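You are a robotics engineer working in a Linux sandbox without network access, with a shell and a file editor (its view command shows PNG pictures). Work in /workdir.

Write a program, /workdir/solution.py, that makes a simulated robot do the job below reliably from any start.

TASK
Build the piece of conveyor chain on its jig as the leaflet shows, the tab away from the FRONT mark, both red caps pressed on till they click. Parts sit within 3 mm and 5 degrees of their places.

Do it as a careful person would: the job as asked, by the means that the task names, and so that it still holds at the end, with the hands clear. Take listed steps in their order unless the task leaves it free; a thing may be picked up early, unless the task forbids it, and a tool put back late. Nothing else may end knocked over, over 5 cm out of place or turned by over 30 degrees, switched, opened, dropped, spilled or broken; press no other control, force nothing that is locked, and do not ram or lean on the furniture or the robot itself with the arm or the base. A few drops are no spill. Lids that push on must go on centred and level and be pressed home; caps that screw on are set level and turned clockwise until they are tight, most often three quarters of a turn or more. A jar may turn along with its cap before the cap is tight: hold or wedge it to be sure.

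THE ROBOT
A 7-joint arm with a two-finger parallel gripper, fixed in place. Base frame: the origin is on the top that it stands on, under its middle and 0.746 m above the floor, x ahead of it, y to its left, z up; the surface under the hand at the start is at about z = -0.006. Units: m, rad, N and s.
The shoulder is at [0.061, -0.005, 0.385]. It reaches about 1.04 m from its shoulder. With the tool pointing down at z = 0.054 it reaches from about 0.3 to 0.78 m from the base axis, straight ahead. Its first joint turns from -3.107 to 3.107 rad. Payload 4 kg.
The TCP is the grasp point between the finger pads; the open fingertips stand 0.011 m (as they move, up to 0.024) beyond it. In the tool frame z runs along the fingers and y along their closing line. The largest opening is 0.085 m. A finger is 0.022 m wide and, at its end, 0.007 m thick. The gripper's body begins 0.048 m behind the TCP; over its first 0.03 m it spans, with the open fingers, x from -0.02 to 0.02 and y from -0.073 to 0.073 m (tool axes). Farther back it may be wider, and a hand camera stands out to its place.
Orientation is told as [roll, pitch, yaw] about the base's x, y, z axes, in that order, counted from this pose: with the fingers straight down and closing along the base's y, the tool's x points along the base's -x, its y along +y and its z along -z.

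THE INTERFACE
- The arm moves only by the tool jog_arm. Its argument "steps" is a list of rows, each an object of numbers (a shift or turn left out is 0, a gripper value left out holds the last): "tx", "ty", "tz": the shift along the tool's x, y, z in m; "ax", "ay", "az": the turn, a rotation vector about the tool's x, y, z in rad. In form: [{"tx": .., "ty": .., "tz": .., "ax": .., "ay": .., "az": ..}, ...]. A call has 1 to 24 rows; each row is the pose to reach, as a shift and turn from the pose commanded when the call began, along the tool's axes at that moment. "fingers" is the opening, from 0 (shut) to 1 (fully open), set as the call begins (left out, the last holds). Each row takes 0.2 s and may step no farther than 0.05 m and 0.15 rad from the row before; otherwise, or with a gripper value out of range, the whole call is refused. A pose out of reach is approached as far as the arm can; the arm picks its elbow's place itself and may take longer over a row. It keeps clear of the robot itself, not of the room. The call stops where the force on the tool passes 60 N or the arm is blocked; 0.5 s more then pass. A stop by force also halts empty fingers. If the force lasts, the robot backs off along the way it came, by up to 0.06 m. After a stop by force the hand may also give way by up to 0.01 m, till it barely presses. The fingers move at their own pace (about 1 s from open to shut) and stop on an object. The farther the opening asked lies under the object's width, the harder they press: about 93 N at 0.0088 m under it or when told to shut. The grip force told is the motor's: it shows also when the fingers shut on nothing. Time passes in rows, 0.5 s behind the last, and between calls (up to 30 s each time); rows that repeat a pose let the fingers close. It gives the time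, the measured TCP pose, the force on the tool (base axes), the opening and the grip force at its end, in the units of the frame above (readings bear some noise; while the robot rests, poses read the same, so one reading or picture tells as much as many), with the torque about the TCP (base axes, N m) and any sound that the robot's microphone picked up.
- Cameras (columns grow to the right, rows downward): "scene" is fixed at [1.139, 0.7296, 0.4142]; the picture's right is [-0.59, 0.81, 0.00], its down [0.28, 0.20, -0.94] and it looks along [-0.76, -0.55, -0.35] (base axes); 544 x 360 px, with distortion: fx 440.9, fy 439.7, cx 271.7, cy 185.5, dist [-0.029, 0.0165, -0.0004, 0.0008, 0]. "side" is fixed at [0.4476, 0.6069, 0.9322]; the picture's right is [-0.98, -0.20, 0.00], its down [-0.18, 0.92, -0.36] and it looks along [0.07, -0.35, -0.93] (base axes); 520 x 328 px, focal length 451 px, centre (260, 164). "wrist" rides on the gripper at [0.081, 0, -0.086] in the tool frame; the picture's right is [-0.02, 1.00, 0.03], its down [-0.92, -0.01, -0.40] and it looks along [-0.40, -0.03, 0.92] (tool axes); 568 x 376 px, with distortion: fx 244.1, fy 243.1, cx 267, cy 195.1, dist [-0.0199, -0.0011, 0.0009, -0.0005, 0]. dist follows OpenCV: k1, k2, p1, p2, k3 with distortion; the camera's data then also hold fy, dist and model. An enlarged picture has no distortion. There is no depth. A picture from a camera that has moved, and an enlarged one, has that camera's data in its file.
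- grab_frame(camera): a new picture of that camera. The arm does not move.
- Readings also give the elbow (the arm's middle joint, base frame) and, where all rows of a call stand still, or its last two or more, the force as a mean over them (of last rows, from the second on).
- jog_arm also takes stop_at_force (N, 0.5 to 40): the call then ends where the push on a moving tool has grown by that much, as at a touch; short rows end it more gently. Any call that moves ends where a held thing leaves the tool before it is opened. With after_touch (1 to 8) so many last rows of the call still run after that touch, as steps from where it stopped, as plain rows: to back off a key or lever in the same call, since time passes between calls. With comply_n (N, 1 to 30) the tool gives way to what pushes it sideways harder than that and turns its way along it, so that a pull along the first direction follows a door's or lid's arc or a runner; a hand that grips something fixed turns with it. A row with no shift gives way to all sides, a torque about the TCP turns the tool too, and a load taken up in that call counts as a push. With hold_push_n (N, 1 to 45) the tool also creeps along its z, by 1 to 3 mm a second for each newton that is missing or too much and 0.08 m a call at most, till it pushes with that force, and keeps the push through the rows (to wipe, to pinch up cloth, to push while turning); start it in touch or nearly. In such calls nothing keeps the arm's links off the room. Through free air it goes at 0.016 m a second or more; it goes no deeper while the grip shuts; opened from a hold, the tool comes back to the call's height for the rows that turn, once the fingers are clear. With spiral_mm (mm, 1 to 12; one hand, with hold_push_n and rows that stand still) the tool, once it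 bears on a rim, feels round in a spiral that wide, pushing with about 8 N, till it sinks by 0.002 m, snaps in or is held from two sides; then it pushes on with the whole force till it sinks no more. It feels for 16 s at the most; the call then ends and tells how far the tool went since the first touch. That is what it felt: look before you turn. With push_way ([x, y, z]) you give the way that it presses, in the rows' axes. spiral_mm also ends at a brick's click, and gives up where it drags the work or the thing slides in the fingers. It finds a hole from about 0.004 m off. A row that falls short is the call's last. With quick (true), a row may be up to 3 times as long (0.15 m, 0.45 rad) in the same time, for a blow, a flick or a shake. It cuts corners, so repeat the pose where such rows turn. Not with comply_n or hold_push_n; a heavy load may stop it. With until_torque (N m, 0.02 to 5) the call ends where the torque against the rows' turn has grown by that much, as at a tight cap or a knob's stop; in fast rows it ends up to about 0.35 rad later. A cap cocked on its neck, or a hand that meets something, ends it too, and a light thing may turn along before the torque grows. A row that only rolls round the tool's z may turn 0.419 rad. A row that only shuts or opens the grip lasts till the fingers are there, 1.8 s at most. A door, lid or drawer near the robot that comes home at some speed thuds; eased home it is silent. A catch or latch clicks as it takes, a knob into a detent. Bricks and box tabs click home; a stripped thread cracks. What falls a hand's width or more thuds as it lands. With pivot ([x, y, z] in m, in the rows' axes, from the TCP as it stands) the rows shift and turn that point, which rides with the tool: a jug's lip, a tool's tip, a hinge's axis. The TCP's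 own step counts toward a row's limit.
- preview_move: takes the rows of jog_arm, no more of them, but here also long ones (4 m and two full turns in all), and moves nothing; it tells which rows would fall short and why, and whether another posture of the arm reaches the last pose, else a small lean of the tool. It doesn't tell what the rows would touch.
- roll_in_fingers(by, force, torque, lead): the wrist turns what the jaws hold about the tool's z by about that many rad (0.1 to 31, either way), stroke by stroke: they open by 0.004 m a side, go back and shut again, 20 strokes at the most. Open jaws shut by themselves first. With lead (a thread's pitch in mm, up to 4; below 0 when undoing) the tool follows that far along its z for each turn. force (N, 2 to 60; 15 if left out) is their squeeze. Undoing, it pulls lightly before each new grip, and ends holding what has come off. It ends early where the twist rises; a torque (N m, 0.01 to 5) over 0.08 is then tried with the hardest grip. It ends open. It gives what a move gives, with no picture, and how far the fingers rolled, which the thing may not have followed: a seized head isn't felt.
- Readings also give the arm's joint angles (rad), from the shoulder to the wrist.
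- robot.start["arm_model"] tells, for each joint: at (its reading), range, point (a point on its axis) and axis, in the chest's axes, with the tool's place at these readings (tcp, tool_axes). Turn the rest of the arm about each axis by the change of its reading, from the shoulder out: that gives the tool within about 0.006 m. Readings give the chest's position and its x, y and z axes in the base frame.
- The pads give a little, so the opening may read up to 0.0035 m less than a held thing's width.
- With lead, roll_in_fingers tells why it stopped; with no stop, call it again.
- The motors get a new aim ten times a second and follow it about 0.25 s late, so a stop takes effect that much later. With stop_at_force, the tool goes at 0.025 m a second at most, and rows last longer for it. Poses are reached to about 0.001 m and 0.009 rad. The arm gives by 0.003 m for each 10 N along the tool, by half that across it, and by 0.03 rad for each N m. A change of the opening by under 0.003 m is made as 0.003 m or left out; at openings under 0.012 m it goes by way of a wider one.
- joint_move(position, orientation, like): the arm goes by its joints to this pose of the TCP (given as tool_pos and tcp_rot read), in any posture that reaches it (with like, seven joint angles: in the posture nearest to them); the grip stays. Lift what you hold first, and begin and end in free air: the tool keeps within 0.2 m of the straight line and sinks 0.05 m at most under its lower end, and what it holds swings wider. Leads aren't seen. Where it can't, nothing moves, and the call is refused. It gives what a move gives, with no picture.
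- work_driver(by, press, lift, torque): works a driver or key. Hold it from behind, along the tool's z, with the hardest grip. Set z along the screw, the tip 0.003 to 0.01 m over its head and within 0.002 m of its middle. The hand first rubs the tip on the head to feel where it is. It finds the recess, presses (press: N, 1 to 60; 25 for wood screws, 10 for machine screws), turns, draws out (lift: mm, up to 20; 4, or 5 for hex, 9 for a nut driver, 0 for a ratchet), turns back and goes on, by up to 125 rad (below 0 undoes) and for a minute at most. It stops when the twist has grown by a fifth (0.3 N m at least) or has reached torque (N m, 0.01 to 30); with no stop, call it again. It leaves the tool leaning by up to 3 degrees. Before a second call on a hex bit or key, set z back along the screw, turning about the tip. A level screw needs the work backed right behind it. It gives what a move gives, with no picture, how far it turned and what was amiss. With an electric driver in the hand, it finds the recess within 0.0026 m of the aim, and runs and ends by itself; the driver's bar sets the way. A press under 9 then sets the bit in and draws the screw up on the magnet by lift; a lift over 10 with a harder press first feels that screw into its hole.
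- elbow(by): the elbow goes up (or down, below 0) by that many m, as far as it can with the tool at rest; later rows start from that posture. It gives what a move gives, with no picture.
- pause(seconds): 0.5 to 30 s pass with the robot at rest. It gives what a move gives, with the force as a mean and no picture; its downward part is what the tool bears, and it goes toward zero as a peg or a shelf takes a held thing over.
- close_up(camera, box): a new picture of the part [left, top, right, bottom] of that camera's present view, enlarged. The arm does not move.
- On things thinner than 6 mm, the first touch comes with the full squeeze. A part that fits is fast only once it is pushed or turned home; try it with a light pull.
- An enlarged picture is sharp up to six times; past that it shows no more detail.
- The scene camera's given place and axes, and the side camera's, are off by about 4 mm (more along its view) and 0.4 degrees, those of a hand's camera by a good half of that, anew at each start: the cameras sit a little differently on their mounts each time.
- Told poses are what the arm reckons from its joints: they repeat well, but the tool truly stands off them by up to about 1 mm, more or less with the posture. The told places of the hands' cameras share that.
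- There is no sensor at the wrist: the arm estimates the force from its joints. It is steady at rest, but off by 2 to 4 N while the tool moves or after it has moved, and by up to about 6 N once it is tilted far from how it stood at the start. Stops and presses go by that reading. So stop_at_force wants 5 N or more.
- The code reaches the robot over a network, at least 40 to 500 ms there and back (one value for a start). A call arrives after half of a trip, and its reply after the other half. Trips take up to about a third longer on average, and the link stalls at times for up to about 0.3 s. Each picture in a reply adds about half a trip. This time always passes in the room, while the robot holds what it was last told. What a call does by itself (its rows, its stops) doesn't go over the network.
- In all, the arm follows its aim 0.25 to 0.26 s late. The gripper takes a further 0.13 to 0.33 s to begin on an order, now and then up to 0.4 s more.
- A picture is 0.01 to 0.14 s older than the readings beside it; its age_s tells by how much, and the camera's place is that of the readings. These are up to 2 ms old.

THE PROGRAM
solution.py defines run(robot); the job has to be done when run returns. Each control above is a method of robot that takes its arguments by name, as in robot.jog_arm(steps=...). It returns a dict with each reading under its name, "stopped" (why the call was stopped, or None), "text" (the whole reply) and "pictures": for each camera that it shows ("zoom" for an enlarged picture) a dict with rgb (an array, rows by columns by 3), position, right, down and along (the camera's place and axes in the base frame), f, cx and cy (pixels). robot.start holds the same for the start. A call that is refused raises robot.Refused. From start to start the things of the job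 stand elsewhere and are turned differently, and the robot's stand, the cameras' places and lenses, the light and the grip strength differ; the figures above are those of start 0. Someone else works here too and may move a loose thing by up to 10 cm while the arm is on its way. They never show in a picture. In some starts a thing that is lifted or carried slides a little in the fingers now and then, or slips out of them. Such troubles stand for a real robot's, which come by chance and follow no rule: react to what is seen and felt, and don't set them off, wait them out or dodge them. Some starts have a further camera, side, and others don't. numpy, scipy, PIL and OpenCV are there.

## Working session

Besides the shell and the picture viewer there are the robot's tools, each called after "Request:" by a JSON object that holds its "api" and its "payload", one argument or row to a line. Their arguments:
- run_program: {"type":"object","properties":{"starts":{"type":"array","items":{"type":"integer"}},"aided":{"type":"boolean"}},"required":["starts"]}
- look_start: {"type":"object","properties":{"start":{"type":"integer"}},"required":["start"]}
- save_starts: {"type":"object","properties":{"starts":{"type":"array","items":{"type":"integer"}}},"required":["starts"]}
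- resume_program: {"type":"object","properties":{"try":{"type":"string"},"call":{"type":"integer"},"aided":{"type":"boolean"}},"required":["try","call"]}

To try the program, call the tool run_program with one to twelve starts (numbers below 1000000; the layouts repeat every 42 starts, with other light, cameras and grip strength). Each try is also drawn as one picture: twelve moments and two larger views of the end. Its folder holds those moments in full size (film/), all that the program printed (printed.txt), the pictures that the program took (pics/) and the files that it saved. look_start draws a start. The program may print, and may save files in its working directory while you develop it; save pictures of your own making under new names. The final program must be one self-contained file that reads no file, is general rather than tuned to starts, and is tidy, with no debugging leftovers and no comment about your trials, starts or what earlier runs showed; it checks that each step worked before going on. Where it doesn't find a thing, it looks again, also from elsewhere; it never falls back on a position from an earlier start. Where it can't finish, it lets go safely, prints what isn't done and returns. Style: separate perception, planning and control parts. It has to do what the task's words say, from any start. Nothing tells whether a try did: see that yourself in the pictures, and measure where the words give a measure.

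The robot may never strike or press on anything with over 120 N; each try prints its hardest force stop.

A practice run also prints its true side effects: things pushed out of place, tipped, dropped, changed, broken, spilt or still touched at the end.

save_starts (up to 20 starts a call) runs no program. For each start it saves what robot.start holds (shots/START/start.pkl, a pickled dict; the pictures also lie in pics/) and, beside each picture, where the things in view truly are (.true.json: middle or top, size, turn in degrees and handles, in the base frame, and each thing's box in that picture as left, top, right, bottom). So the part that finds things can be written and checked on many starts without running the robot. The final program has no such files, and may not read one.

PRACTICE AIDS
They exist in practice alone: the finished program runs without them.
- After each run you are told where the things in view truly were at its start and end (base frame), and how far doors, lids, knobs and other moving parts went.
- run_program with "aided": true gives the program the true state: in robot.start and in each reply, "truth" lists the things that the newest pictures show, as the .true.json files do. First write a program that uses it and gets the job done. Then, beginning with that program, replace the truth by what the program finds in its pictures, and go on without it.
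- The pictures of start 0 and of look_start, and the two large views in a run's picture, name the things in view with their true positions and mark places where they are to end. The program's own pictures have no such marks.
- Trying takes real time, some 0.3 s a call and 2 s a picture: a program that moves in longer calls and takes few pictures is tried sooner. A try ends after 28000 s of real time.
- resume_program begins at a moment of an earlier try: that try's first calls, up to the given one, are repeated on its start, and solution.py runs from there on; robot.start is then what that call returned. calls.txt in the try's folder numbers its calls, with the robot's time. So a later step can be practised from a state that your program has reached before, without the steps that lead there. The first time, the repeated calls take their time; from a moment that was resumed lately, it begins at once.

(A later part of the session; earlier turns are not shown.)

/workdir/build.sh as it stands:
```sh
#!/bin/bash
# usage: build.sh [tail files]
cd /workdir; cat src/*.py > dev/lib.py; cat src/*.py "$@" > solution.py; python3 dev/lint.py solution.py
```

```bash
cd /workdir && cat src/60_plan.py src/70_arm.py
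```

```text
class Room:
    """The bench and the things on it, as obstacles."""

    def __init__(self, scene, without=None):
        self.floor = scene.floor
        self.things = [(body, body.corners) for body in scene.bodies(without)]
        self.boxes = np.array([(corners.min(0) - 0.025, corners.max(0) + 0.025) for _, corners in self.things])

    def clears(self, body, gap=0.2 * MM):
        points = body.corners
        low, high = points.min(0), points.max(0)
        if low[2] < self.floor + gap:
            return False
        for k in np.flatnonzero(np.all((self.boxes[:, 0] < high) & (self.boxes[:, 1] > low), axis=1)):
            near = points[np.all((points > self.boxes[k, 0]) & (points < self.boxes[k, 1]), axis=1)]
            thing, corners = self.things[k]
            if len(near) and (thing.distance(near).min() < gap or body.distance(corners).min() < gap):
                return False
        return True


def plan_view_pose(room, reach, mount, target, distance, yaws):
    """The easiest pose, clear of everything, from which the hand camera sees the target. Or None."""
    hand = hand_envelope(FULL_OPENING, 0.0)
    for tool in viewpoints(reach, mount, target, distance, yaws):
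        if room.clears(Body(hand, tool), 0.02) and not STAND.hides(target[None], (tool @ mount)[:3, 3], 15)[0]:
            return tool
    return None


def plan_route(room, path, start, goal, load):
    """Poses to pass, as low as the load (bodies in the tool frame) gets over everything."""
    for level in min(start[2, 3], goal[2, 3]) + np.array([0, 0.02, 0.04, 0.06, 0.08, 0.11, 0.15, 0.22, 0.3]):
        first, last = (shifted(pose, z=max(level - pose[2, 3], 0)) for pose in (start, goal))
        if all(room.clears(body.at(pose @ body.pose), 0.008) for pose in path(first, last, 0.012) for body in load):
            break
    return [first] * int(level > start[2, 3]) + [last] * int(level > goal[2, 3]) + [goal]


@dataclass
class Grasp:
    """The tool's pose for a pick, and the pose that the part will then have in the tool frame."""
    tool: np.ndarray
    held: np.ndarray
    width: float
    opening: float
    square: bool


APPROACH = 0.04
LEANS = np.array([0] + [side * lean for lean in (10, 15, 20, 25, 31, 37, 45, 53, 61) for side in (-1, 1)]) * DEG
MARGIN_COSTS = {4 * MM: 0.0, 2 * MM: 0.35, 0.8 * MM: 1.0}
SKEWS = [(roll * DEG, spin * DEG) for roll, spin in product((0, -7, 7, -13, 13), (0, -12, 12, -24, 24))]


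def opening_for(width, margin):
    return float(np.clip(round(width + 2 * margin + 0.005, 3), 0.013, FULL_OPENING))


def lean_of(tool):
    return np.pi - tilt_of(tool)


def approaches(part, grip, skews):
    """Tool axes for the grip, each with its closing direction on the part and its angle to that."""
    if grip.closing:
        ways = [side * np.array(grip.closing) for side in (-1, 1)]
    else:
        ways = [turn(z=angle) @ ALONG for angle in np.arange(0, 360, 15) * DEG]
    for closing in ways @ part.body.pose[:3, :3].T:
        if abs(closing[2]) < 0.75:
            down = unit((0, 0, -1) + closing[2] * closing)
            square = np.c_[np.cross(closing, down), closing, down]
            for (roll, spin), lean in product(skews if grip.closing else skews[:1], LEANS):
                yield turn(z=spin) @ square @ turn(x=roll) @ turn(y=lean), closing, np.hypot(roll, spin)


def bites(line, across, axes, offset):
    """Tool poses that put the grip's line between the pads, deepest first, and how poor a hold each gives.

    The poses are those of the fingertips, and `across` spans the part from pad to pad.
    """
    origin = line.mean(0) + offset * axes[:, 0]
    sides = np.array([(line + side * across - origin) @ axes for side in (-0.5, 0.5)])
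    depths = np.sort(np.where(np.abs(sides[..., 0]) < 0.0102, sides[..., 2], np.inf), axis=1).max(0)
    depths = depths[np.isfinite(depths)]
    spacing = norm(line[1] - line[0])
    least, plenty = (min(int(length / spacing), len(line) - 1) for length in (0.005, 0.016))
    if len(depths) <= least:
        return []
    return [(make_pose(origin + depth * axes[:, 2], axes), 1 - min(np.sum(depths < depth - 0.9 * MM) / plenty, 1))
            for depth in np.linspace(depths[-1] + 3 * MM, depths[least] + MM, 9)]


def aversion(tool, shunned):
    """The cost of a tool pose that is like some that have failed. After two failures it is ruled out."""
    failures = sum(norm(tool[:3, 3] - other[:3, 3]) < 0.04 and angle_between(tool, other) < 25 * DEG
                   for other in shunned)
    return failures if failures < 2 else np.inf


def rough_grasps(reach, part, skews, near, shunned):
    """Families of grasps that differ only in depth, each with its cost before obstacles are counted."""
    upright = part.body.pose[:3, 2]
    for grip in part.kind.grips:
        line = part.body.to_world(np.linspace(grip.start, grip.end, 23))
        width = grip.width * MM * part.body.scale
        for axes, closing, skew in approaches(part, grip, skews):
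            tool = make_pose(line.mean(0) - 0.015 * axes[:, 2], axes)
            facing = -axes[:, 2] @ upright
            later_lean = np.arccos(np.clip(abs(facing) if part.kind.two_sided else facing, -1, 1))
            cost = (grip.rank + reach.strain(tool) + 0.6 * lean_of(tool) + 4 * skew + aversion(tool, shunned)
                    + 1.2 * later_lean + 2.5 * max(later_lean - LEANS.max(), 0)
                    + 0.04 * abs(reach.twist(tool) - reach.twist(near)))
            if np.isfinite(cost):
                for offset, (margin, extra) in product((0, -5 * MM, 5 * MM), MARGIN_COSTS.items()):
                    yield cost + extra + 30 * abs(offset), line, closing * width, axes, offset, margin, skew


def plan_grasp(scene, reach, part, target, near, shunned=(), skews=SKEWS[:1]):
    """The best grasp on the part from which it can go to the target (None: anywhere). Or None."""
    room, whole_room = Room(scene, without=part), Room(scene)

    def grasp_at(tips, line, across, margin, skew):
        width = norm(across)
        spanned = width / np.cos(skew) + 0.022 * np.tan(skew)
        tool, opening = tips @ make_pose((0, 0, -fingertip_depth(width))), opening_for(spanned, margin)
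        hand = hand_envelope(opening, margin, round(spanned + 0.002, 3))
        if not all(whole_room.clears(Body(hand, tool @ make_pose((0, 0, -back)))) for back in (0, APPROACH / 2)):
            return None
        middle = make_pose(line.mean(0))
        squaring = middle @ make_pose(axes=turn(*turn_between(unit(across), tool[:3, 1]))) @ inv(middle)
        held = inv(tool) @ squaring @ part.body.pose
        if target is not None and plan_release(room, reach, part.kind, target, held, width, tool) is None:
            return None
        return Grasp(tool, held, width, opening, skew == 0)

    best, least = None, np.inf
    families = sorted(rough_grasps(reach, part, skews, near, shunned), key=lambda family: family[0])
    for cost, line, across, axes, offset, margin, skew in families[:4000]:
        if cost >= least:
            break
        options = [bite for bite in bites(line, across, axes, offset) if cost + bite[1] < least]
        if options and grasp_at(options[-1][0], line, across, margin, skew):
            for tips, shortfall in options:
                if grasp := grasp_at(tips, line, across, margin, skew):
                    best, least = grasp, cost + shortfall
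                    break
    return best


def plan_lift(scene, load):
    """The shifts, mostly none, that take the load (part and hand) out from under what overhangs it."""
    points = np.vstack([body.edge_points for body in load])
    others = [other for other in scene.bodies() if gap_between(other, load[0]) < 0.06] or [scene.jig]
    up = np.array([0, 0, MM])

    def gaps(shifts):
        return np.min([other.distance(points + shifts[:, None]) for other in others], axis=0)

    def cost(steps):
        stations = np.vstack([3 * up, np.cumsum([*steps, 70 * up], axis=0)])
        way = [np.linspace(a, b, 2 + int(norm(b - a) / 0.0025)) for a, b in zip(stations, stations[1:])]
        return (allowed - gaps(np.vstack(way))).max() + 0.04 * sum(map(norm, steps))

    allowed = np.minimum(gaps(3 * up[None]), 0.003)
    if cost([]) < 0.002:
        return []
    return min([[]] + [[rise * up, turn(z=angle * DEG) @ (length * MM, 0, 0)]
                       for rise, angle, length in product((3, 9), range(0, 360, 30), (8, 16, 25, 36))], key=cost)


def like_poses(kind, body):
    """All the poses in which a part of the kind fills the same room as the body."""
    poses = [body.pose @ level_pose((0, 0, 0), spin) for spin in np.arange(0, 6.28, kind.period or 30 * DEG)]
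    return poses + [end_for_end(body.at(pose)).pose for pose in poses if kind.two_sided]


def plan_release(room, reach, kind, target, held, width, near):
    """The part's pose on the target and the opening to let go with, where the hand fits best. Or None."""
    options = []
    for pose in like_poses(kind, target):
        tool = pose @ inv(held)
        if lean_of(tool) < 63 * DEG and np.isfinite(strain := reach.strain(tool)):
            cost = strain + 0.04 * abs(reach.twist(tool) - reach.twist(near))
            options += [(cost + extra, pose, tool, margin) for margin, extra in ((2 * MM, 0.0), (0.8 * MM, 0.6))]
    for _, pose, tool, margin in sorted(options, key=lambda option: option[0]):
        opening = opening_for(width, margin)
        if room.clears(Body(hand_envelope(opening, margin, round(width, 3)), tool)):
            return pose, opening
    return None


def plan_laying_down(scene, reach, kind, held, width, near):
    """A tool pose that sets the held body on a free patch beside the jig, as near upright as can be. Or None."""
    room, opening = Room(scene), opening_for(width, 2 * MM)
    hand = hand_envelope(opening, 0.0, round(width, 3))
    spots = scene.jig.to_world(grid(np.arange(-240, 241, 15), np.arange(-135, 106, 15), [0]))
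    free = np.min([body.distance(spots + (0, 0, 0.005)) for body in scene.bodies()], axis=0)
    awkward = np.abs(norm(spots[:, :2] - reach.shoulder[:2], axis=1) - 0.48)
    spot = spots[np.argmax(np.minimum(free, 0.075) - 0.12 * awkward)]
    options = []
    for yaw, lean in product(np.arange(0, 360, 15) * DEG, LEANS):
        tool = make_pose(axes=tool_axes(yaw) @ turn(y=lean))
        part = held.at(tool @ held.pose)
        underside, lowest = part.corners[:, 2].min(), Body(hand, tool).corners[:, 2].min() - 0.3 * MM
        tool = shifted(tool, *spot - (*middle_of(part)[:2], min(underside, lowest)))
        tilt = min(tilt_of(part.pose), np.pi - tilt_of(part.pose)) if kind.two_sided else tilt_of(part.pose)
        options.append((2 * tilt + 0.3 * abs(lean) + 60 * max(underside - lowest, 0) + reach.strain(tool)
                        + 0.04 * abs(reach.twist(tool) - reach.twist(near)), tool))
    return next((tool for cost, tool in sorted(options, key=lambda option: option[0])
                 if np.isfinite(cost) and room.clears(Body(hand, shifted(tool, z=0.006)), 0.004)), None)


def plan_drag(scene, reach, part, shunned):
    """A pose that sets the shut fingertips on the part, and the shift that drags it into the open. Or None."""
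    room, hand = Room(scene, without=part), hand_envelope(0.0, MM)
    others, points, middle = scene.bodies(without=part), part.body.edge_points + (0, 0, 0.003), middle_of(part.body)

    def gaps(shift, bodies):
        return np.min([body.distance(points + shift) for body in bodies], axis=0)

    def blocked(shift, bodies):
        least = min(gaps(0, bodies).min(), 0) - MM
        return any(gaps(shift * share, bodies).min() < least for share in np.linspace(0.1, 1, 7))

    def merit(shift):
        remote = max(norm(middle + shift - reach.shoulder) - 0.8, 0)
        return np.minimum(gaps(shift + (0, 0, 0.01), others), 0.03).mean() - remote - blocked(shift, [scene.jig])

    shifts = [turn(z=angle) @ (0.035, 0, 0) for angle in np.arange(0, 360, 20) * DEG]
    shifts = [shift for shift in shifts if not blocked(shift, [body for body in others if body is not scene.jig])]
    touches = part.body.to_world(np.vstack([part.body.shape.skin[0], [part.body.to_drawing(middle)]]))
    for shift in sorted(shifts, key=merit, reverse=True)[:5]:
        tools = [make_pose(touch, tool_axes(yaw, lean * unit(np.cross((0, 0, 1), shift))[:2]))
                 for touch, yaw, lean in product(touches, np.arange(0, 360, 30) * DEG, (0, 15 * DEG, 35 * DEG))]
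        costs = [60 * norm((tool[:3, 3] - middle)[:2]) + lean_of(tool) + reach.strain(tool) + aversion(tool, shunned)
                 for tool in tools]
        for k in np.argsort(costs)[:min(np.isfinite(costs).sum(), 600)]:
            lowest = tools[k] @ make_pose((0, 0, -fingertip_depth(0)))
            descent = (Body(hand, shifted(lowest, z=z)) for z in np.arange(0.05, -0.002, -0.002))
            touching = next((body for body in descent if gap_between(body, part.body) < 0), None)
            if touching and all(room.clears(touching.at(shifted(touching.pose, *shift * share)), MM)
                                for share in (0, 0.3, 0.6, 1)):
                return touching.pose, shift
    return None

# =============================================================================
# Control: the arm
# =============================================================================


class Trouble(Exception):
    """A step did not work out, but may if it is tried again."""


class Missing(Exception):
    """The job can't go on."""


HIGH_LEVEL = 0.42


class Arm:
    """Moves, grips and takes pictures, all in base-frame poses.

    Rows count from the commanded pose, which the robot doesn't tell. `aim` follows it by
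    dead reckoning, and is drawn toward the measured pose after each move through free air.
    """

    ROW_KEYS = ("tx", "ty", "tz", "ax", "ay", "az")
    MAX_ROWS = 24
    STIFFNESS = 2500.0

    def __init__(self, robot):
        self.robot = robot
        self.reading = robot.start
        self.reach = Reach(robot.start)
        self.lens = robot.start["pictures"]["wrist"]
        self.mount = inv(self.pose) @ camera_pose(self.lens)
        self.aim = self.pose
        self.aim_weight = 3
        self.idle_force = np.zeros(3)
        self.clicked = False

    @property
    def pose(self):
        axes = Rotation.from_euler("xyz", self.reading["tcp_rot"]).as_matrix()
        return make_pose(self.reading["tool_pos"], axes @ TOOL_DOWN)

    @property
    def opening(self):
        return self.reading["opening"]

    @property
    def force(self):
        """The force on the tool beyond what it last read in free air."""
        return self.reading["contact_force"] - self.idle_force

    def call(self, control, **arguments):
        """Tells whether the robot took the order."""
        try:
            self.reading = control(**arguments)
        except self.robot.Refused:
            return False
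        return True

    def jog(self, poses, **options):
        """One call through the poses. Tells whether it ran to its end."""
        steps = [inv(self.aim) @ pose for pose in poses]
        rows = [dict(zip(self.ROW_KEYS, np.r_[s[:3, 3], turn_vector(s[:3, :3])].tolist())) for s in steps]
        if not self.call(self.robot.jog_arm, steps=rows, **options):
            return False
        text = self.reading["text"]
        self.clicked |= any(sound in text.partition("heard:")[2].split("\n")[0] for sound in ("click", "snap"))
        way, lag = unit(poses[-1][:3, 3] - self.aim[:3, 3]), self.pose[:3, 3] - poses[-1][:3, 3]
        if "on the row's line" in text and norm(np.cross(lag, way)) < 0.003:
            self.aim = shifted(poses[-1], *way * (lag @ way))
        elif self.reading["stopped"] or "short" in text or norm(lag) > 0.035:
            self.aim, self.aim_weight = self.pose, 0
        elif "hold_push_n" in options:
            self.aim, self.aim_weight = shifted(self.pose, z=-self.force[2] / self.STIFFNESS), 0
        else:
            self.aim = poses[-1]
            return True
        return False

    def path(self, start, goal, stride=0.04):
        """Poses along the straight line, eased at both ends, turning the way that the wrist allows."""
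        (yaw0, lean0), (yaw1, lean1) = yaw_and_lean(start), yaw_and_lean(goal)
        joints = self.reading["joint angles"]
        wound = joints[6] + joints[4] * np.cos(joints[5])
        twist = wound + wrap(self.reach.twist(start) - wound)
        sweep = wrap(self.reach.azimuth(self.reach.wrist(goal)) - self.reach.azimuth(self.reach.wrist(start)))
        spin = wrap(yaw1 - yaw0)
        overwound = twist + spin - sweep
        if abs(overwound) > np.pi + 0.1 and abs(spin) + abs(sweep) > 0.3:
            spin -= 2 * np.pi * np.sign(overwound)
        shift = goal[:3, 3] - start[:3, 3]
        count = max(1, int(np.ceil(max(norm(shift) / stride, (abs(spin) + norm(lean1 - lean0)) / 0.14))))
        paces = np.ones(count) if count < 2 else np.r_[0.3, 0.7, np.ones(count - 2), 0.7, 0.3]
        return [make_pose(start[:3, 3] + s * shift, tool_axes(yaw0 + s * spin, lean0 + s * (lean1 - lean0)))
                for s in np.cumsum(paces) / paces.sum()]

    def move(self, goal, stride=0.04, **options):
        """Goes straight to the goal. Tells whether it got there unhindered."""
        far = norm(goal[:3, 3] - self.pose[:3, 3]) > 0.02 and norm(self.force) < 12
        poses = self.path(self.aim, goal, stride) + [goal] * 2
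        for first in range(0, len(poses), self.MAX_ROWS):
            if not self.jog(poses[first:first + self.MAX_ROWS], **options):
                return False
        if far and not options:
            self.idle_force = np.array(self.reading["contact_force"])
            self.aim_weight = min(self.aim_weight + 1, 10)
            error = inv(self.aim) @ self.pose
            self.aim = self.aim @ make_pose(error[:3, 3] / self.aim_weight,
                                            turn(*turn_vector(error[:3, :3]) / self.aim_weight))
        return True

    def settle(self):
        self.jog([self.aim] * 3)

    def push(self, goal, force):
        """Goes slowly toward the goal till it meets that much force. Gives how far short it ends."""
        way = unit(goal[:3, 3] - self.aim[:3, 3])
        for _ in range(3):
            before = self.pose[:3, 3]
            if self.move(goal, 0.003, stop_at_force=force) or (self.pose[:3, 3] - before) @ way < 0.001:
                break
            if abs(self.force @ way) > force:
                break
        return (goal[:3, 3] - self.pose[:3, 3]) @ way

    def feel_round(self, force):
        """Bears down and circles till what is held sinks in."""
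        self.jog([self.aim] * 4, hold_push_n=force, spiral_mm=3, push_way=(-self.aim[2, :3]).tolist())

    def press_till_click(self):
        """Presses straight down, harder step by step, giving way to the sides. Tells whether a click came."""
        start = self.aim
        for _ in range(16):
            sideways = self.force[:2] / self.STIFFNESS * (self.force[2] > 12)
            if not self.jog([shifted(self.aim, *sideways, -0.0025)] * 3) or self.clicked or self.force[2] > 48:
                break
        self.move(start, 0.008)
        return self.clicked

    def ease_off(self):
        """Takes the push off what the tool bears on."""
        self.move(shifted(self.aim, z=max(self.pose[2, 3] - self.aim[2, 3] - 0.5 * MM, 0)), 0.005)

    def raise_elbow(self):
        sag = self.reach.elbow(self.pose)[2] - self.reading["elbow"][2]
        if sag > 0.02:
            self.call(self.robot.elbow, by=float(min(sag, 0.15)))

    @property
    def contorted(self):
        """Has the upper arm or the forearm rolled far out of the arm's upright plane?"""
        return np.abs(self.reading["joint angles"][2:5:2]).max() > 1.3

    def straighten(self):
        """Rises, and goes by the joints into a plain posture. Tells whether that worked."""
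        self.move(shifted(self.pose, z=max(HIGH_LEVEL - self.pose[2, 3], 0)))
        azimuth = float(self.reach.azimuth(self.pose[:3, 3]))
        position = self.reach.shoulder * (1, 1, 0) + turn(z=azimuth) @ (0.5, 0, HIGH_LEVEL)
        moved = self.pose[2, 3] > 0.2 and self.call(self.robot.joint_move, position=position.tolist(),
                                                    orientation=[0.0, 0.0, wrap(azimuth + np.pi)],
                                                    like=[azimuth, 0.5, 0.0, 1.2, 0.0, 1.4, 0.0])
        self.aim, self.aim_weight = self.pose, 0
        return moved

    def set_opening(self, opening):
        if abs(opening - self.opening) > 0.0015:
            self.jog([self.aim] * 2, fingers=float(np.clip(opening / FULL_OPENING, 0, 1)))

    def close_on(self, width):
        self.jog([self.aim] * 4, fingers=max(width - 0.009, 0) / FULL_OPENING)

    def grips(self, width):
        """Do the shut fingers stand on something about that wide?"""
        return self.opening > max(width - 0.005, 0.0003)

    def look(self, points=None, margin=0.0):
        """A picture from the hand camera, enlarged to the points and a margin round them."""
        frame = View(self.lens, self.pose @ self.mount)
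        low, high = np.zeros(2), frame.size
        if points is not None:
            flat = np.clip((frame.project(points) - frame.centre) / frame.focal, -1.6, 1.6)
            squared = (flat ** 2).sum(1, keepdims=True)
            pixels = flat * (1 + self.lens.get("dist", [0])[0] * squared) * frame.focal + frame.centre
            extent = np.ptp(pixels, axis=0) + 2 * margin / frame.pixel_size(points.mean(0))
            extent = frame.size * np.clip((extent / frame.size).max(), 1 / 6, 1)
            low = np.clip((pixels.min(0) + pixels.max(0) - extent) / 2, 0, frame.size - extent)
            high = low + extent
        picture = self.robot.close_up(camera="wrist", box=[int(v) for v in (*low, *high)])["pictures"]["zoom"]
        return View(picture, self.pose @ self.mount, Body(hand_shape(self.opening), self.pose))
```

```bash
cd /workdir && cat src/80_build.py
```

```text
# =============================================================================
# Control: the job
# =============================================================================


def seek_jig(arm):
    """Looks down from above, first where the fixed camera shows small things, then all round."""
    hint = guess_work_centre(View(arm.robot.start["pictures"]["scene"]))
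    azimuth = arm.reach.azimuth(arm.pose[:3, 3] if hint is None else hint)
    arm.move(shifted(arm.pose, z=max(HIGH_LEVEL - arm.pose[2, 3], 0)))
    side = np.pi + np.copysign(np.pi / 2, arm.reading["joint angles"][6])
    for distance, sweep in product((0.62, 0.52), (0, 0.4, -0.4, 0.9, -0.9, 1.5, -1.5)):
        centre = turn(z=azimuth + sweep) @ (0.55, 0, 0)
        arm.move(viewpoints(arm.reach, arm.mount, centre, distance, [azimuth + sweep + side], 9 * DEG)[0])
        if (jig := find_jig(arm.look(), centre)) is not None:
            yield jig


def measure_jig(arm, jig):
    """Measures camera and jig from four sides, and their height by a touch. Gives the scene, or None."""
    uprights = sorted((make_pose(jig.position, tool_axes(yaw_of(jig.pose) + k * np.pi / 2)) for k in range(4)),
                      key=arm.reach.twist, reverse=bool(arm.reach.twist(arm.pose) > 0))
    arm.move(shifted(uprights[0], z=0.4))
    views = []
    for tool in uprights:
        distance, slant = (0.27, 15 * DEG) if abs(tool[:3, 0] @ jig.pose[:3, 0]) > 0.7 else (0.19, 22 * DEG)
        arm.move(viewpoints(arm.reach, arm.mount, jig.position, distance, [yaw_and_lean(tool)[0]], slant)[0])
        views.append(arm.look(jig.corners, 0.012))
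    mount, jig, support = calibrate(views, arm.mount, jig)
    block = jig.to_world((0, 0, JIG.solids[1].z1))
    above = make_pose(block + (0, 0, 0.075), uprights[2][:3, :3])
    if support > 0.45:
        arm.move(above, fingers=0.0)
        arm.move(shifted(above, z=-0.035))
        if not arm.move(shifted(above, z=-0.07), 0.002, stop_at_force=6):
            arm.settle()
            error = arm.pose[2, 3] - fingertip_depth(0) - block[2]
            if abs(error) < 0.01:
                arm.move(above)
                arm.mount = shifted(mount, z=-error)
                return Scene(jig.at(shifted(jig.pose, z=error)), Palette(views, jig))
    arm.move(shifted(arm.aim, z=HIGH_LEVEL - arm.aim[2, 3]), fingers=1.0)
    return None


@dataclass
class Hold:
    """The part in the fingers. `body`, and its pose as it was `taken`, are in the tool frame."""
    kind: Kind
    body: Body
    width: float
    taken: np.ndarray

    @property
    def secure(self):
        return self.body.position[2] - self.taken[2, 3] < 0.006


MAX_ATTEMPTS = 16


class Builder:
    """Fetches the parts one by one and sets them on the jig."""

    def __init__(self, arm, scene):
        self.arm, self.scene = arm, scene
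        self.hold = None
        self.shunned = []

    # ----- getting about -----

    def follow_route(self, goal):
        load = [Body(hand_envelope(round(self.arm.opening, 3), 0.0), np.eye(4))]
        load += [self.hold.body] if self.hold else []
        route = plan_route(Room(self.scene), self.arm.path, self.arm.aim, goal, load)
        return all(self.arm.move(pose) for pose in route)

    def travel(self, goal):
        """Goes to the goal over whatever is in the way. If the arm falls short, tries from a plain posture."""
        arm = self.arm
        return self.follow_route(goal) or not arm.reading["stopped"] and arm.straighten() and self.follow_route(goal)

    def carried(self):
        """The held part where it is now, as a list of one body or none."""
        return [self.hold.body.at(self.arm.pose @ self.hold.body.pose)] if self.hold else []

    def require(self, arrived):
        if self.hold and not self.arm.grips(self.hold.width):
            raise Trouble(f"the {self.hold.kind.name} slipped out of the fingers")
        if not arrived:
            raise Trouble("the arm did not get where it was sent")

    def look_from_above(self, point, distance, yaws):
        tool = plan_view_pose(Room(self.scene), self.arm.reach, self.arm.mount, point, distance, yaws)
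        if tool is not None:
            self.travel(tool)
            self.arm.set_opening(FULL_OPENING)
            self.arm.raise_elbow()
            if self.arm.contorted and self.arm.straighten():
                self.travel(tool)
        return tool is not None

    # ----- finding -----

    def survey(self, fallen=None, distance=0.44, ys=(0.0,)):
        """Looks over the whole work area, strip by strip."""
        jig, sights = self.scene.jig, []
        yaws = sorted((yaw_of(jig.pose), yaw_of(jig.pose) + np.pi),
                      key=lambda yaw: abs(self.arm.reach.twist(make_pose(jig.position, tool_axes(yaw)))))
        for y, x in product(ys, (-0.33, -0.11, 0.11, 0.33)):
            centre = transform(jig.pose, (x, y, 0))
            if self.look_from_above(centre, distance, yaws[:1]) or self.look_from_above(centre, distance, yaws[1:]):
                strip = transform(jig.pose, grid((x - 0.15, x + 0.15), (y - 0.25, y + 0.25), [0]))
                sights.append((self.arm.look(strip), centre))
        if self.scene.leaflet is None:
            self.scene.leaflet = find_leaflet([view for view, _ in sights], self.scene.palette, jig)
            self.arm.reach.obstacle = self.scene.leaflet
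        for view, centre in sights:
            self.scene.update(view, centre, 0.2, 0.3, fallen)

    def look_at_patch(self, point, half, spin=0.0):
        """A picture of the patch round a point, with the hand turned by about the spin from how it stands."""
        point = np.array([*point[:2], self.scene.floor])
        yaw = yaw_and_lean(self.arm.aim)[0] + spin
        self.look_from_above(point, max(2 * half, 0.22), yaw + np.array([0, 1, -1, 2, -2, 3, -3, 4]) * np.pi / 4)
        return self.arm.look(point + half * np.array([(1, 0, 0), (-1, 0, 0), (0, 1, 0), (0, -1, 0)]))

    def look_about(self, point, half, fallen=None, spin=0.0):
        view = self.look_at_patch(point, half, spin)
        self.scene.update(view, point, half, half, fallen)
        return view

    def look_all_round(self, point, half, kind):
        """Looks from three sides for a part that has fallen onto other things."""
        views = [self.look_at_patch(point, half + 0.05, spin * DEG) for spin in (0, 120, 120)]
        self.scene.add_strewn(views, kind, point, half)

    def clear_up_doubts(self, kind):
        for part in self.scene.doubtful(kind)[:3]:
            if part in self.scene.loose:
                self.look_all_round(middle_of(part.body), 0.04, kind)

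    def search(self, kind, lost_at):
        """Looks ever more widely till all loose parts of the kind are known, however they lie."""
        scene, last_seen = self.scene, [lost_at] * (lost_at is not None)
        fixtures = [*scene.jig.to_world(grid((-70, 70), [0], [0]))] + ([scene.rest.position] if scene.rest else [])
        beneath = [point for point in last_seen if min(norm((point - other)[:2]) for other in fixtures) < 0.12]
        stages = [*[partial(self.look_about, point, 0.15, kind) for point in last_seen],
                  *[partial(self.look_all_round, point, 0.1, kind) for point in beneath],
                  *[partial(self.look_about, point, 0.2, kind, np.pi / 2) for point in last_seen],
                  partial(self.survey, kind),
                  *[partial(self.look_all_round, point, 0.1, kind) for point in last_seen + fixtures],
                  partial(self.survey, kind, 0.36, (-0.2, 0.1))]
        for stage in stages:
            stage()
            self.clear_up_doubts(kind)
            if not scene.lacks(kind):
                return

    def find(self, kind, seat, lost_at):
        """A loose part of the kind, freshly seen, with the picture that shows it. One at the seat comes first."""
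        scene = self.scene
        if lost_at is None:
            self.clear_up_doubts(kind)
        if lost_at is not None or scene.lacks(kind):
            self.search(kind, lost_at)
        place = next((part.body.position for part in scene.in_the_way(seat) if part.kind is kind),
                     scene.jig.position if lost_at is None else lost_at)
        for _ in range(4):
            part = scene.nearest(kind, place)
            if part is None:
                break
            place = part.body.position
            view = self.look_about(place, 0.12)
            part = scene.nearest(kind, place)
            if part is not None and norm(part.body.position - place) < 0.04:
                return part, view
            if scene.lacks(kind):
                self.search(kind, place)
        raise Missing(f"no loose {kind.name} is to be seen")

    # ----- picking -----

    def line_up(self, part, target, view):
        """Brings the open hand before the part, till a close look bears the plan out."""
        arm, scene = self.arm, self.scene
        for _ in range(4):
            grasp = (plan_grasp(scene, arm.reach, part, target, arm.aim, self.shunned)
                     or plan_grasp(scene, arm.reach, part, None, arm.aim, self.shunned, SKEWS))
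            if grasp is None:
                self.drag(part)
                raise Trouble(f"the fingers can't get at the {part.kind.name}")
            self.shunned.append(grasp.tool)
            arm.set_opening(grasp.opening)
            self.require(self.travel(grasp.tool @ make_pose((0, 0, -APPROACH))))
            seen = scene.refit_part(arm.look(part.body.corners, 0.008), part, [view])
            if seen.merit < POOR_MERIT:
                scene.loose.remove(part)
                raise Trouble(f"the {part.kind.name} is no longer where it was seen")
            motion = seen.body.pose @ inv(part.body.pose)
            change = norm(seen.body.corners - part.body.corners, axis=1).max()
            part.body, part.flat = seen.body, seen.flat
            if change < 0.003:
                return replace(grasp, tool=motion @ grasp.tool)
            self.shunned.pop()
        raise Trouble(f"the {part.kind.name} looks different each time")

    def drag(self, part):
        """Sets the shut fingers on a part that they can't get round, and draws it into the open."""
        arm = self.arm
        if plan := plan_drag(self.scene, arm.reach, part, self.shunned):
            tool, shift = plan
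            self.shunned.append(tool)
            arm.set_opening(0)
            self.require(self.travel(shifted(tool, z=0.02)))
            arm.push(shifted(tool, z=-0.003), 7)
            arm.move(shifted(arm.aim, z=-0.003))
            arm.move(shifted(arm.aim, *shift), 0.004, stop_at_force=22)

    def pick(self, part, grasp):
        arm = self.arm
        self.require(arm.move(grasp.tool @ make_pose((0, 0, 0.003 - APPROACH))))
        if arm.push(grasp.tool, 8) > 0.002:
            raise Trouble(f"the fingers met something beside the {part.kind.name}")
        arm.close_on(grasp.width)
        if not arm.grips(grasp.width) or arm.opening > grasp.width + 0.002 and grasp.square:
            raise Trouble(f"the fingers did not close on the {part.kind.name}")
        self.scene.loose.remove(part)
        self.hold = Hold(part.kind, part.body.at(grasp.held), grasp.width, grasp.held)
        if grasp.square:
            self.shunned.pop()
        for shift in plan_lift(self.scene, self.carried() + [Body(hand_shape(arm.opening), arm.pose)]):
            arm.push(shifted(arm.aim, *shift), 10)
        self.require(arm.move(shifted(arm.aim, z=0.025), 0.01))
        self.check_hold()

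    def check_hold(self):
        """Measures how the part sits in the fingers."""
        hold = self.hold
        view = self.arm.look(hold.body.at(self.arm.pose @ hold.body.pose).corners, 0.008)
        guess = hold.body.at(view.hand.pose @ hold.body.pose)
        seen = self.scene.fit_held(view, hold.kind, guess, slack=False)
        if seen.merit < 0.8 or norm(seen.body.corners - guess.corners, axis=1).max() > 0.0015:
            seen = max(seen, self.scene.fit_held(view, hold.kind, guess, slack=True), key=lambda part: part.merit)
        if seen.merit < POOR_MERIT:
            raise Trouble(f"the {hold.kind.name} can't be made out in the fingers")
        hold.body = seen.body.at(inv(view.hand.pose) @ seen.body.pose)

    def let_go(self, opening):
        """Opens the fingers and draws them back the way they came: down with a part, else along the tool."""
        arm, held, self.hold = self.arm, self.hold, None
        arm.set_opening(opening)
        arm.move(shifted(arm.aim, z=0.05) if held else arm.aim @ make_pose((0, 0, -APPROACH)), 0.015)

    def lay_down(self):
        """Sets the held part on a free patch of the bench, to be taken up anew."""
        arm, hold = self.arm, self.hold
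        tool = plan_laying_down(self.scene, arm.reach, hold.kind, hold.body, hold.width, arm.aim)
        if tool is None:
            raise Trouble(f"there is no room to put the {hold.kind.name} down")
        self.require(self.travel(shifted(tool, z=0.02)))
        arm.push(shifted(tool, z=-0.002), 6)
        self.scene.loose.append(Part(hold.kind, hold.body.at(tool @ hold.body.pose), FAIR_MERIT))
        self.let_go(opening_for(max(hold.width, arm.opening), 2 * MM))

    # ----- placing -----

    def hover(self, seat):
        """Holds the part over its seat. Gives the tool's pose for the seated part and the opening, or None."""
        arm, scene, hold = self.arm, self.scene, self.hold
        target = scene.seated(seat)
        height = max(body.corners[:, 2].max() for body in scene.assembly()) + 0.012 - target.corners[:, 2].min()
        for _ in range(4):
            target = scene.seated(seat)
            release = plan_release(Room(scene), arm.reach, hold.kind, target, hold.body.pose, hold.width, arm.aim)
            if release is None or not hold.secure:
                return None
            pose, opening = release
            planned = pose @ inv(hold.body.pose)
            self.require(self.travel(shifted(planned, z=height)))
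            nearby = scene.jig.to_world(grid(np.clip((seat.x - 90, seat.x + 90), -125, 125), (-40, 40), [12]))
            scene.refit_jig(arm.look(nearby, 0.004), self.carried())
            self.check_hold()
            tool = scene.seated(seat).pose @ inv(target.pose) @ pose @ inv(hold.body.pose)
            if norm(tool[:3, 3] - planned[:3, 3]) < 0.003 and angle_between(tool, planned) < 3 * DEG:
                self.require(arm.move(shifted(tool, z=height - 0.006)))
                return tool, opening
        return None

    def insert(self, seat, tool):
        """Feels the part onto its pins and slides it down to its seat."""
        arm = self.arm
        entry = (seat.entry - seat.z) * MM * self.scene.jig.scale
        middle = make_pose(self.scene.seated(seat).position)

        def height():
            return arm.pose[2, 3] - tool[2, 3]

        for twist in (0, 0.8 * DEG, -0.8 * DEG):
            aimed = middle @ level_pose((0, 0, 0), twist) @ inv(middle) @ tool
            arm.push(shifted(aimed, z=entry + 0.002), 10)
            arm.move(shifted(arm.aim, z=-0.006), 0.002)
            if height() > entry - 0.0022:
                arm.feel_round(10)
            self.require(True)
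            if height() < entry - 0.0022:
                break
            arm.move(shifted(arm.pose, z=0.002))
        else:
            raise Trouble(f"the {seat.kind.name} does not go on")
        slack = 0.004 if seat.kind is CAPS else 0.0015
        arm.push(shifted(arm.aim, z=tool[2, 3] - 0.0015 - arm.aim[2, 3]), 15)
        if height() > slack:
            arm.feel_round(20)
        if height() > slack:
            raise Trouble(f"the {seat.kind.name} jams on its way down")

    def press_cap(self, seat):
        """Presses on the cap with the shut fingers. Tells whether it clicked."""
        arm, cap = self.arm, self.scene.seated(seat)
        top = (*cap.position[:2], cap.corners[:, 2].max() + fingertip_depth(0))
        tool = min((make_pose(top, tool_axes(yaw_of(cap.pose) + k * np.pi / 2)) for k in range(4)),
                   key=lambda tool: arm.reach.strain(tool) + 0.1 * angle_between(tool, arm.aim))
        self.require(self.travel(shifted(tool, z=0.025)))
        arm.set_opening(0)
        arm.clicked = False
        arm.push(tool, 8)
        clicked = arm.clicked or arm.press_till_click()
        arm.move(shifted(tool, z=0.04), 0.015)
        return clicked

    def place(self, seat):
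        """Sets the held part on its seat. Tells whether the hand fitted there, holding it as it did."""
        found = self.hover(seat)
        if found is None:
            return False
        tool, opening = found
        self.arm.clicked = False
        self.insert(seat, tool)
        self.arm.ease_off()
        self.scene.built.append(seat)
        self.let_go(opening)
        return True

    def glance(self, seat, margin=0.012):
        """The seat's part as it shows from where the hand is."""
        return self.scene.fit_seated(self.arm.look(self.scene.seated(seat).corners, margin), seat, self.carried())

    def inspect(self, seat):
        """Makes sure, from several sides if need be, that a part sits home. One that doesn't is loose again."""
        arm, scene, fits = self.arm, self.scene, []
        for spin in (0, np.pi / 2, np.pi / 2):
            if spin:
                yaw = yaw_and_lean(arm.aim)[0]
                self.look_from_above(scene.seated(seat).position, 0.19, [yaw + spin, yaw - 2 * spin])
                scene.refit_jig(arm.look(scene.jig.corners))
            fits.append(self.glance(seat, 0.03 if spin else 0.012))
            if scene.sits_well(fits[-1], seat):
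                return fits[-1]
        self.reject(seat, best_of(fits), "does not sit right")

    def reject(self, seat, part, fault):
        self.scene.built.remove(seat)
        if part.merit > FAIR_MERIT:
            self.scene.loose.append(part)
        raise Trouble(f"the {seat.kind.name} {fault}")

    def confirm(self, seat, clicked):
        """Makes sure that the part just seated is home and, if it is a cap, that it has clicked."""
        clicked = seat.kind is not CAPS or clicked or self.press_cap(seat)
        part = self.inspect(seat)
        if not clicked:
            self.reject(seat, part, "did not click")

    def review(self):
        """Makes sure that nothing built so far has been knocked off."""
        scene = self.scene
        if scene.built:
            yaws = yaw_and_lean(self.arm.aim)[0] + np.array([0, 1, -1, 2]) * np.pi / 2
            self.look_from_above(scene.jig.position, 0.3, yaws)
            scene.refit_jig(self.arm.look(scene.jig.corners))
        for seat in scene.top_seats():
            self.inspect(seat)

    # ----- the steps -----

    def recover(self):
        """Gets the hand free and empty after a mishap. Gives where the part in work was last."""
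        arm = self.arm
        place = arm.pose[:3, 3]
        if self.hold and arm.grips(self.hold.width):
            arm.move(shifted(arm.pose, z=0.03), 0.01)
            try:
                self.lay_down()
                return arm.pose[:3, 3]
            except Trouble:
                place = arm.pose[:3, 3]
                if arm.grips(self.hold.width):
                    arm.push(shifted(arm.aim, z=self.scene.floor - arm.aim[2, 3]), 6)
        self.let_go(opening_for(arm.opening, 2 * MM))
        return place

    def clear_the_way(self, seat):
        """Takes up a part of another kind that lies where the seat's part has to come down."""
        for other in self.scene.in_the_way(seat):
            if other.kind is not seat.kind:
                part, view = self.find(other.kind, seat, other.body.position)
                if part in self.scene.in_the_way(seat):
                    self.pick(part, self.line_up(part, None, view))
                    raise Trouble(f"the {part.kind.name} has to be put aside first")

    def install(self, seat, lost_at):
        """One attempt to fill the seat."""
        scene = self.scene
        self.clear_the_way(seat)
        part, view = self.find(seat.kind, seat, lost_at)
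        if scene.sits_well(part, seat):
            scene.loose.remove(part)
            scene.built.append(seat)
            return self.confirm(seat, clicked=False)
        beside = [other for other in scene.top_seats() if gap_in_rising(part.body, scene.seated(other)) < 0.02]
        if lost_at is not None and not beside:
            self.review()
        grasp = self.line_up(part, scene.seated(seat), view)
        self.pick(part, grasp)
        intact = all(scene.sits_well(self.glance(other), other) for other in beside)
        if not (intact and grasp.square and self.place(seat)):
            self.shunned = []
            raise Trouble(f"the {seat.kind.name} has to be laid down first")
        self.confirm(seat, self.arm.clicked)

    def build(self):
        """Fills the seats in their order, recovering from mishaps as long as that seems of use."""
        self.survey()
        attempts, lost_at = Counter(), None
        while True:
            seat = next(iter(self.scene.vacant_seats()), None)
            try:
                if seat is None:
                    return self.review()
                self.install(seat, lost_at)
                self.shunned, lost_at = [], None
            except Trouble as trouble:
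                lost_at = self.recover()
                attempts[seat] += 1
                if attempts[seat] == MAX_ATTEMPTS:
                    raise Missing(trouble) from None
                print(f"Trying again: {trouble}.")


def run(robot):
    arm = Arm(robot)
    scene = next(filter(None, (measure_jig(arm, jig) for jig in seek_jig(arm))), None)
    if scene is None:
        print("Nothing is built: the jig was not found.")
        return
    try:
        Builder(arm, scene).build()
        print("The chain is built.")
    except Missing as reason:
        print(f"Stopped because {reason}. Not fitted: {', '.join(seat.kind.name for seat in scene.vacant_seats())}.")
    arm.move(shifted(arm.aim, z=0.1))
```

```bash
cd /workdir && ./build.sh dev/trace.py && cat dev/trace.py && cat dev/summ.py && tail -5 solution.py
```

```text
# ---------------- dev tracing ----------------
import pickle as _pk, time as _tm, traceback as _tb
_LOG=[];_IMS=[];_T=[];_ST={}
def _say(*a):
    _T.append(' '.join(str(x) for x in a))
def _crop(v,b,covers=(),size=300,label=''):
    e=expected_edges(v,b,covers);m=match_edges(v,b,e,.4*MM);ok=np.abs(m.errors(b))<max(1,.25*MM/v.pixel_size(b.position))
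    u=v.project(b.corners);u=np.clip(u,0,v.size);c=(u.min(0)+u.max(0))/2;h=max(np.ptp(u,axis=0).max()*.6,10);k=size/2/h
    im=cv2.warpAffine(v.rgb[:,:,::-1],np.array([[k,0,size/2-k*c[0]],[0,k,size/2-k*c[1]]]),(size,size),flags=cv2.INTER_CUBIC)
    for P,col in ((e[0],(0,0,255)),(m.points[ok],(255,255,0))):
        for p in v.project(b.to_world(P)): cv2.circle(im,tuple(int(a) for a in np.round(((p-c)*k+size/2)*8)),7,col,-1,cv2.LINE_AA,3)
    cv2.putText(im,'%d %s'%(len(_IMS),label),(2,12),0,.42,(255,255,255),1);_IMS.append(cv2.imencode('.jpg',im)[1]);return '#%d'%(len(_IMS)-1)
def _d(a,b,fr=None):
    R=np.eye(3) if fr is None else fr[:3,:3]
    return '%s %s'%(((middle_of(b)-middle_of(a))@R/MM).round(1).tolist(),(turn_vector(b.pose[:3,:3]@a.pose[:3,:3].T)@R/DEG).round(1).tolist())
def _keep(what,v,scene,**k):
    _LOG.append(dict(what=what,n=len(_IMS),png=cv2.imencode('.png',v.rgb)[1],f=v.focal[0],c=v.centre+.5,pose=v.pose,tool=v.hand.pose,opening=v.opening,jig=scene.jig.pose,scale=scene.jig.scale,floor=scene.floor,
      built=[SEATS.index(s) for s in scene.built],white=scene.palette.white,warm=scene.palette.bench_warmth,light=scene.palette.bench_light,rest=scene.rest and scene.rest.pose,leaf=scene.leaflet and (scene.leaflet.pose,scene.leaflet.shape.solids[0].a),
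      loose=[(KINDS.index(p.kind),p.body.pose,p.merit) for p in scene.loose],**k))
def _wrap(cls,name):
    def deco(f):
        old=getattr(cls,name);setattr(cls,name,lambda self,*a,**k:f(old,self,*a,**k))
    return deco
@_wrap(Arm,'look')
def _(old,self,*a,**k):
    v=old(self,*a,**k);v.opening=self.opening;return v
@_wrap(Arm,'jog')
def _(old,self,poses,**k):
    ok=old(self,poses,**k);r=self.reading;_ST['calls']=_ST.get('calls',0)+1;_ST['t']=r['t']
    snd=[x for x in r['text'].split('\n') if 'sound' in x or 'heard' in x or 'click' in x or 'thud' in x]
    if not ok or snd or _ST.get('v') or norm(self.force)>12:
        _say('    jog t=%.0f'%r['t'],{a:b for a,b in k.items() if a!='push_way'},'lag',((self.pose-poses[-1])[:3,3]/MM).round(1).tolist(),'F',self.force.round().tolist(),'open %.1f'%(self.opening/MM),(r['stopped'] or '')[:70],snd or '',[x[45:170] for x in r['text'].split('\n') if 'short' in x]+[np.round(r['joint angles'],1).tolist()] if 'short' in r['text'] else '')
    return ok
@_wrap(Scene,'update')
def _(old,self,v,c,hx,hy,fallen=None):
    _keep('update',v,self,args=(c,hx,hy,fallen and KINDS.index(fallen)));t=_tm.time();old(self,v,c,hx,hy,fallen)
    im=v.rgb[:,:,::-1].copy()
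    for b in [p.body for p in self.loose]+[self.rest]*(self.rest is not None):
        for u in v.project(b.to_world(expected_edges(v,b)[0][::3])): cv2.circle(im,tuple(int(a) for a in np.round(u*8)),6,(255,255,0),-1,cv2.LINE_AA,3)
    cv2.putText(im,'%d'%len(_IMS),(2,22),0,.8,(255,255,255),2);_IMS.append(cv2.imencode('.jpg',im)[1])
    _say('  update #%d %.0fs'%(len(_IMS)-1,_tm.time()-t),fallen.name if fallen else '',' '.join('%s%.2f'%(p.kind.name[0],p.merit)+'?'*(not p.sure)+('t%d'%(tilt_of(p.body.pose)/DEG))*int(tilt_of(p.body.pose)>.01) for p in sorted(self.loose,key=lambda p:KINDS.index(p.kind))))
@_wrap(Scene,'refit_part')
def _(old,self,v,part,e):
    _keep('part',v,self,kind=KINDS.index(part.kind),guess=part.body.pose);r=old(self,v,part,e);_say('  pregrasp',_crop(v,r.body,label='pre'),'%.2f'%r.merit,_d(part.body,r.body));return r
@_wrap(Scene,'refit_jig')
def _(old,self,v,h=()):
    _keep('jig',v,self,hiding=[([k.shape for k in KINDS].index(b.shape),b.pose) for b in h]);a=self.jig;old(self,v,h);c=self.assembly()[1:]+list(h);_say('  jig',_crop(v,self.jig,c,label='jig'),'%.2f'%edge_support(v,self.jig,c),_d(_ST.setdefault('jig',a),self.jig))
@_wrap(Scene,'fit_held')
def _(old,self,v,kind,g,*a,**k):
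    _keep('held',v,self,kind=KINDS.index(kind),guess=g.pose);r=old(self,v,kind,g,*a,**k);_say('  held',_crop(v,r.body,label='held'),*a,*k.values(),'%.2f'%r.merit,_d(g,r.body,v.hand.pose));return r
@_wrap(Scene,'fit_seated')
def _(old,self,v,seat,*h):
    _keep('seated',v,self,seat=SEATS.index(seat));r=old(self,v,seat,*h);_say('  seated',_crop(v,r.body,self.assembly(seat),label='seated'),'%.2f'%r.merit,_d(self.seated(seat),r.body,self.jig.pose));return r
@_wrap(Builder,'pick')
def _(old,self,part,g):
    _say('  grasp at',g.tool[:3,3].round(3).tolist(),'lean %.0f twist %.1f w %.1f open %.0f'%(lean_of(g.tool)/DEG,self.arm.reach.twist(g.tool),g.width/MM,g.opening/MM),'held',(g.held[:3,3]/MM).round(1).tolist(),'' if g.square else 'SKEW');r=old(self,part,g);_say('  opening %.1f'%(self.arm.opening/MM));return r
@_wrap(Builder,'insert')
def _(old,self,*a):
    try: old(self,*a);_say('  in',((self.arm.pose-a[1])[:3,3]/MM).round(1).tolist())
    finally: _ST['v']=0
@_wrap(Builder,'lay_down')
def _(old,self):
    _say('  LAY DOWN');return old(self)
@_wrap(Builder,'recover')
def _(old,self):
    _say('  RECOVER',_tb.format_exc().strip().split('\n')[-1]);return old(self)
@_wrap(Builder,'install')
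def _(old,self,seat,*a):
    if _ST.get('seat') is not seat: _say('== %s %d  t=%.0f real %.0f'%(seat.kind.name,seat.x,self.arm.reading['t'],_tm.time()-_ST['t0']))
    _ST['seat']=seat
    if SEATS.index(seat)>=_LIMIT: raise Missing('limit')
    return old(self,seat,*a)
_LIMIT=99
_cal=calibrate
def calibrate(views,mount,jig):
    P=[v.hand.pose for v in views];r=_cal(views,mount,jig);_say('cal scale %.3f sup %.2f slack'%(r[1].scale,r[2]),[((v.pose-p@r[0])[:3,3]/MM).round(1).tolist() for v,p in zip(views,P)]);return r
_run=run
def run(robot):
    _ST.clear();_ST['t0']=_tm.time();_LOG.clear();_IMS.clear();_T.clear()
    try: _run(robot)
    except Exception: print(_tb.format_exc()[-900:])
    finally:
        _pk.dump((_LOG,_IMS),open('log.pkl','wb'));open('trace.txt','w').write('\n'.join(_T)+'\n');print('real %.0f s'%(_tm.time()-_ST['t0']))
@_wrap(Scene,'add_strewn')
def _(old,self,V,kind,c,h):
    for v in V: _keep('strewn',v,self,args=(KINDS.index(kind),c,h))
    t=_tm.time();old(self,V,kind,c,h)
    _say('  strewn log%d %.0fs'%(len(_LOG)-3,_tm.time()-t),[(_crop(V[0],p.body,self.assembly(),label='strewn'),'%.2f t%d'%(p.merit,tilt_of(p.body.pose)/DEG),self.jig.to_drawing(middle_of(p.body)).round().tolist()) for p in self.loose if p.kind is kind and norm((p.body.position-c)[:2])<h*1.5])
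def print(*a):
    import builtins
    s=' '.join(map(str,a))
    if _QUIET and s.startswith(('Trying again','lay down')): return
    builtins.print(s)
_QUIET=False
@_wrap(Builder,'drag')
def _(old,self,part):
    _say('  NUDGE');_ST['v']=1;old(self,part);_ST['v']=0

@_wrap(Arm,'straighten')
def _(old,self):
    j=np.round(self.reading['joint angles'],1).tolist();r=old(self);_say('  STRAIGHTEN',j,r);return r
import glob,re,sys,itertools
for f in sorted(glob.glob('/workdir/runs/'+sys.argv[1]+'*/trace.txt')):
    print('##',f.split('/')[-2]);blocks=re.split(r'^== ',open(f).read(),flags=re.M)[1:]
    for b in blocks:
        L=b.split('\n');out=[]
        if 'RECOVER' not in b and 'LAY DOWN' not in b: continue
        for l in L[1:]:
            l=l.strip()
            if l.startswith('DROP'): out.append('DROP'+l[8:].replace('.0','').replace(' ',''))
            elif l.startswith('RECOVER') and 'purpose' not in l and 'laid down' not in l: out.append('!'+re.sub(r'the |bush link|pin link|roller|inner plate|tab plate|cap|fingers','',l.split(': ',1)[1]).strip()[:14])
            elif l.startswith('pregrasp'): pre=l.split()[1]
            elif l.startswith('grasp'): out.append('g'+re.search(r'lean (\d+)',l)[1]+'s'*('SKEW' in l)+pre)
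            elif l.startswith('LAY'): out.append('lay')
            elif l.startswith('STRAI'): out.append('STR')
            elif l.startswith('NUDGE'): out.append('nudge')
            elif l.startswith('strewn'): out.append('3v')
            elif l.startswith('in '): out.append('in')
        out=[k+('x%d'%n if (n:=len(list(g)))>1 else '') for k,g in itertools.groupby(out)]
        print(' ',L[0].split('  ')[0],':',' '.join(out[:22]),'...'*(len(out)>22))
    _say('  NUDGE');_ST['v']=1;old(self,part);_ST['v']=0

@_wrap(Arm,'straighten')
def _(old,self):
    j=np.round(self.reading['joint angles'],1).tolist();r=old(self);_say('  STRAIGHTEN',j,r);return r
```

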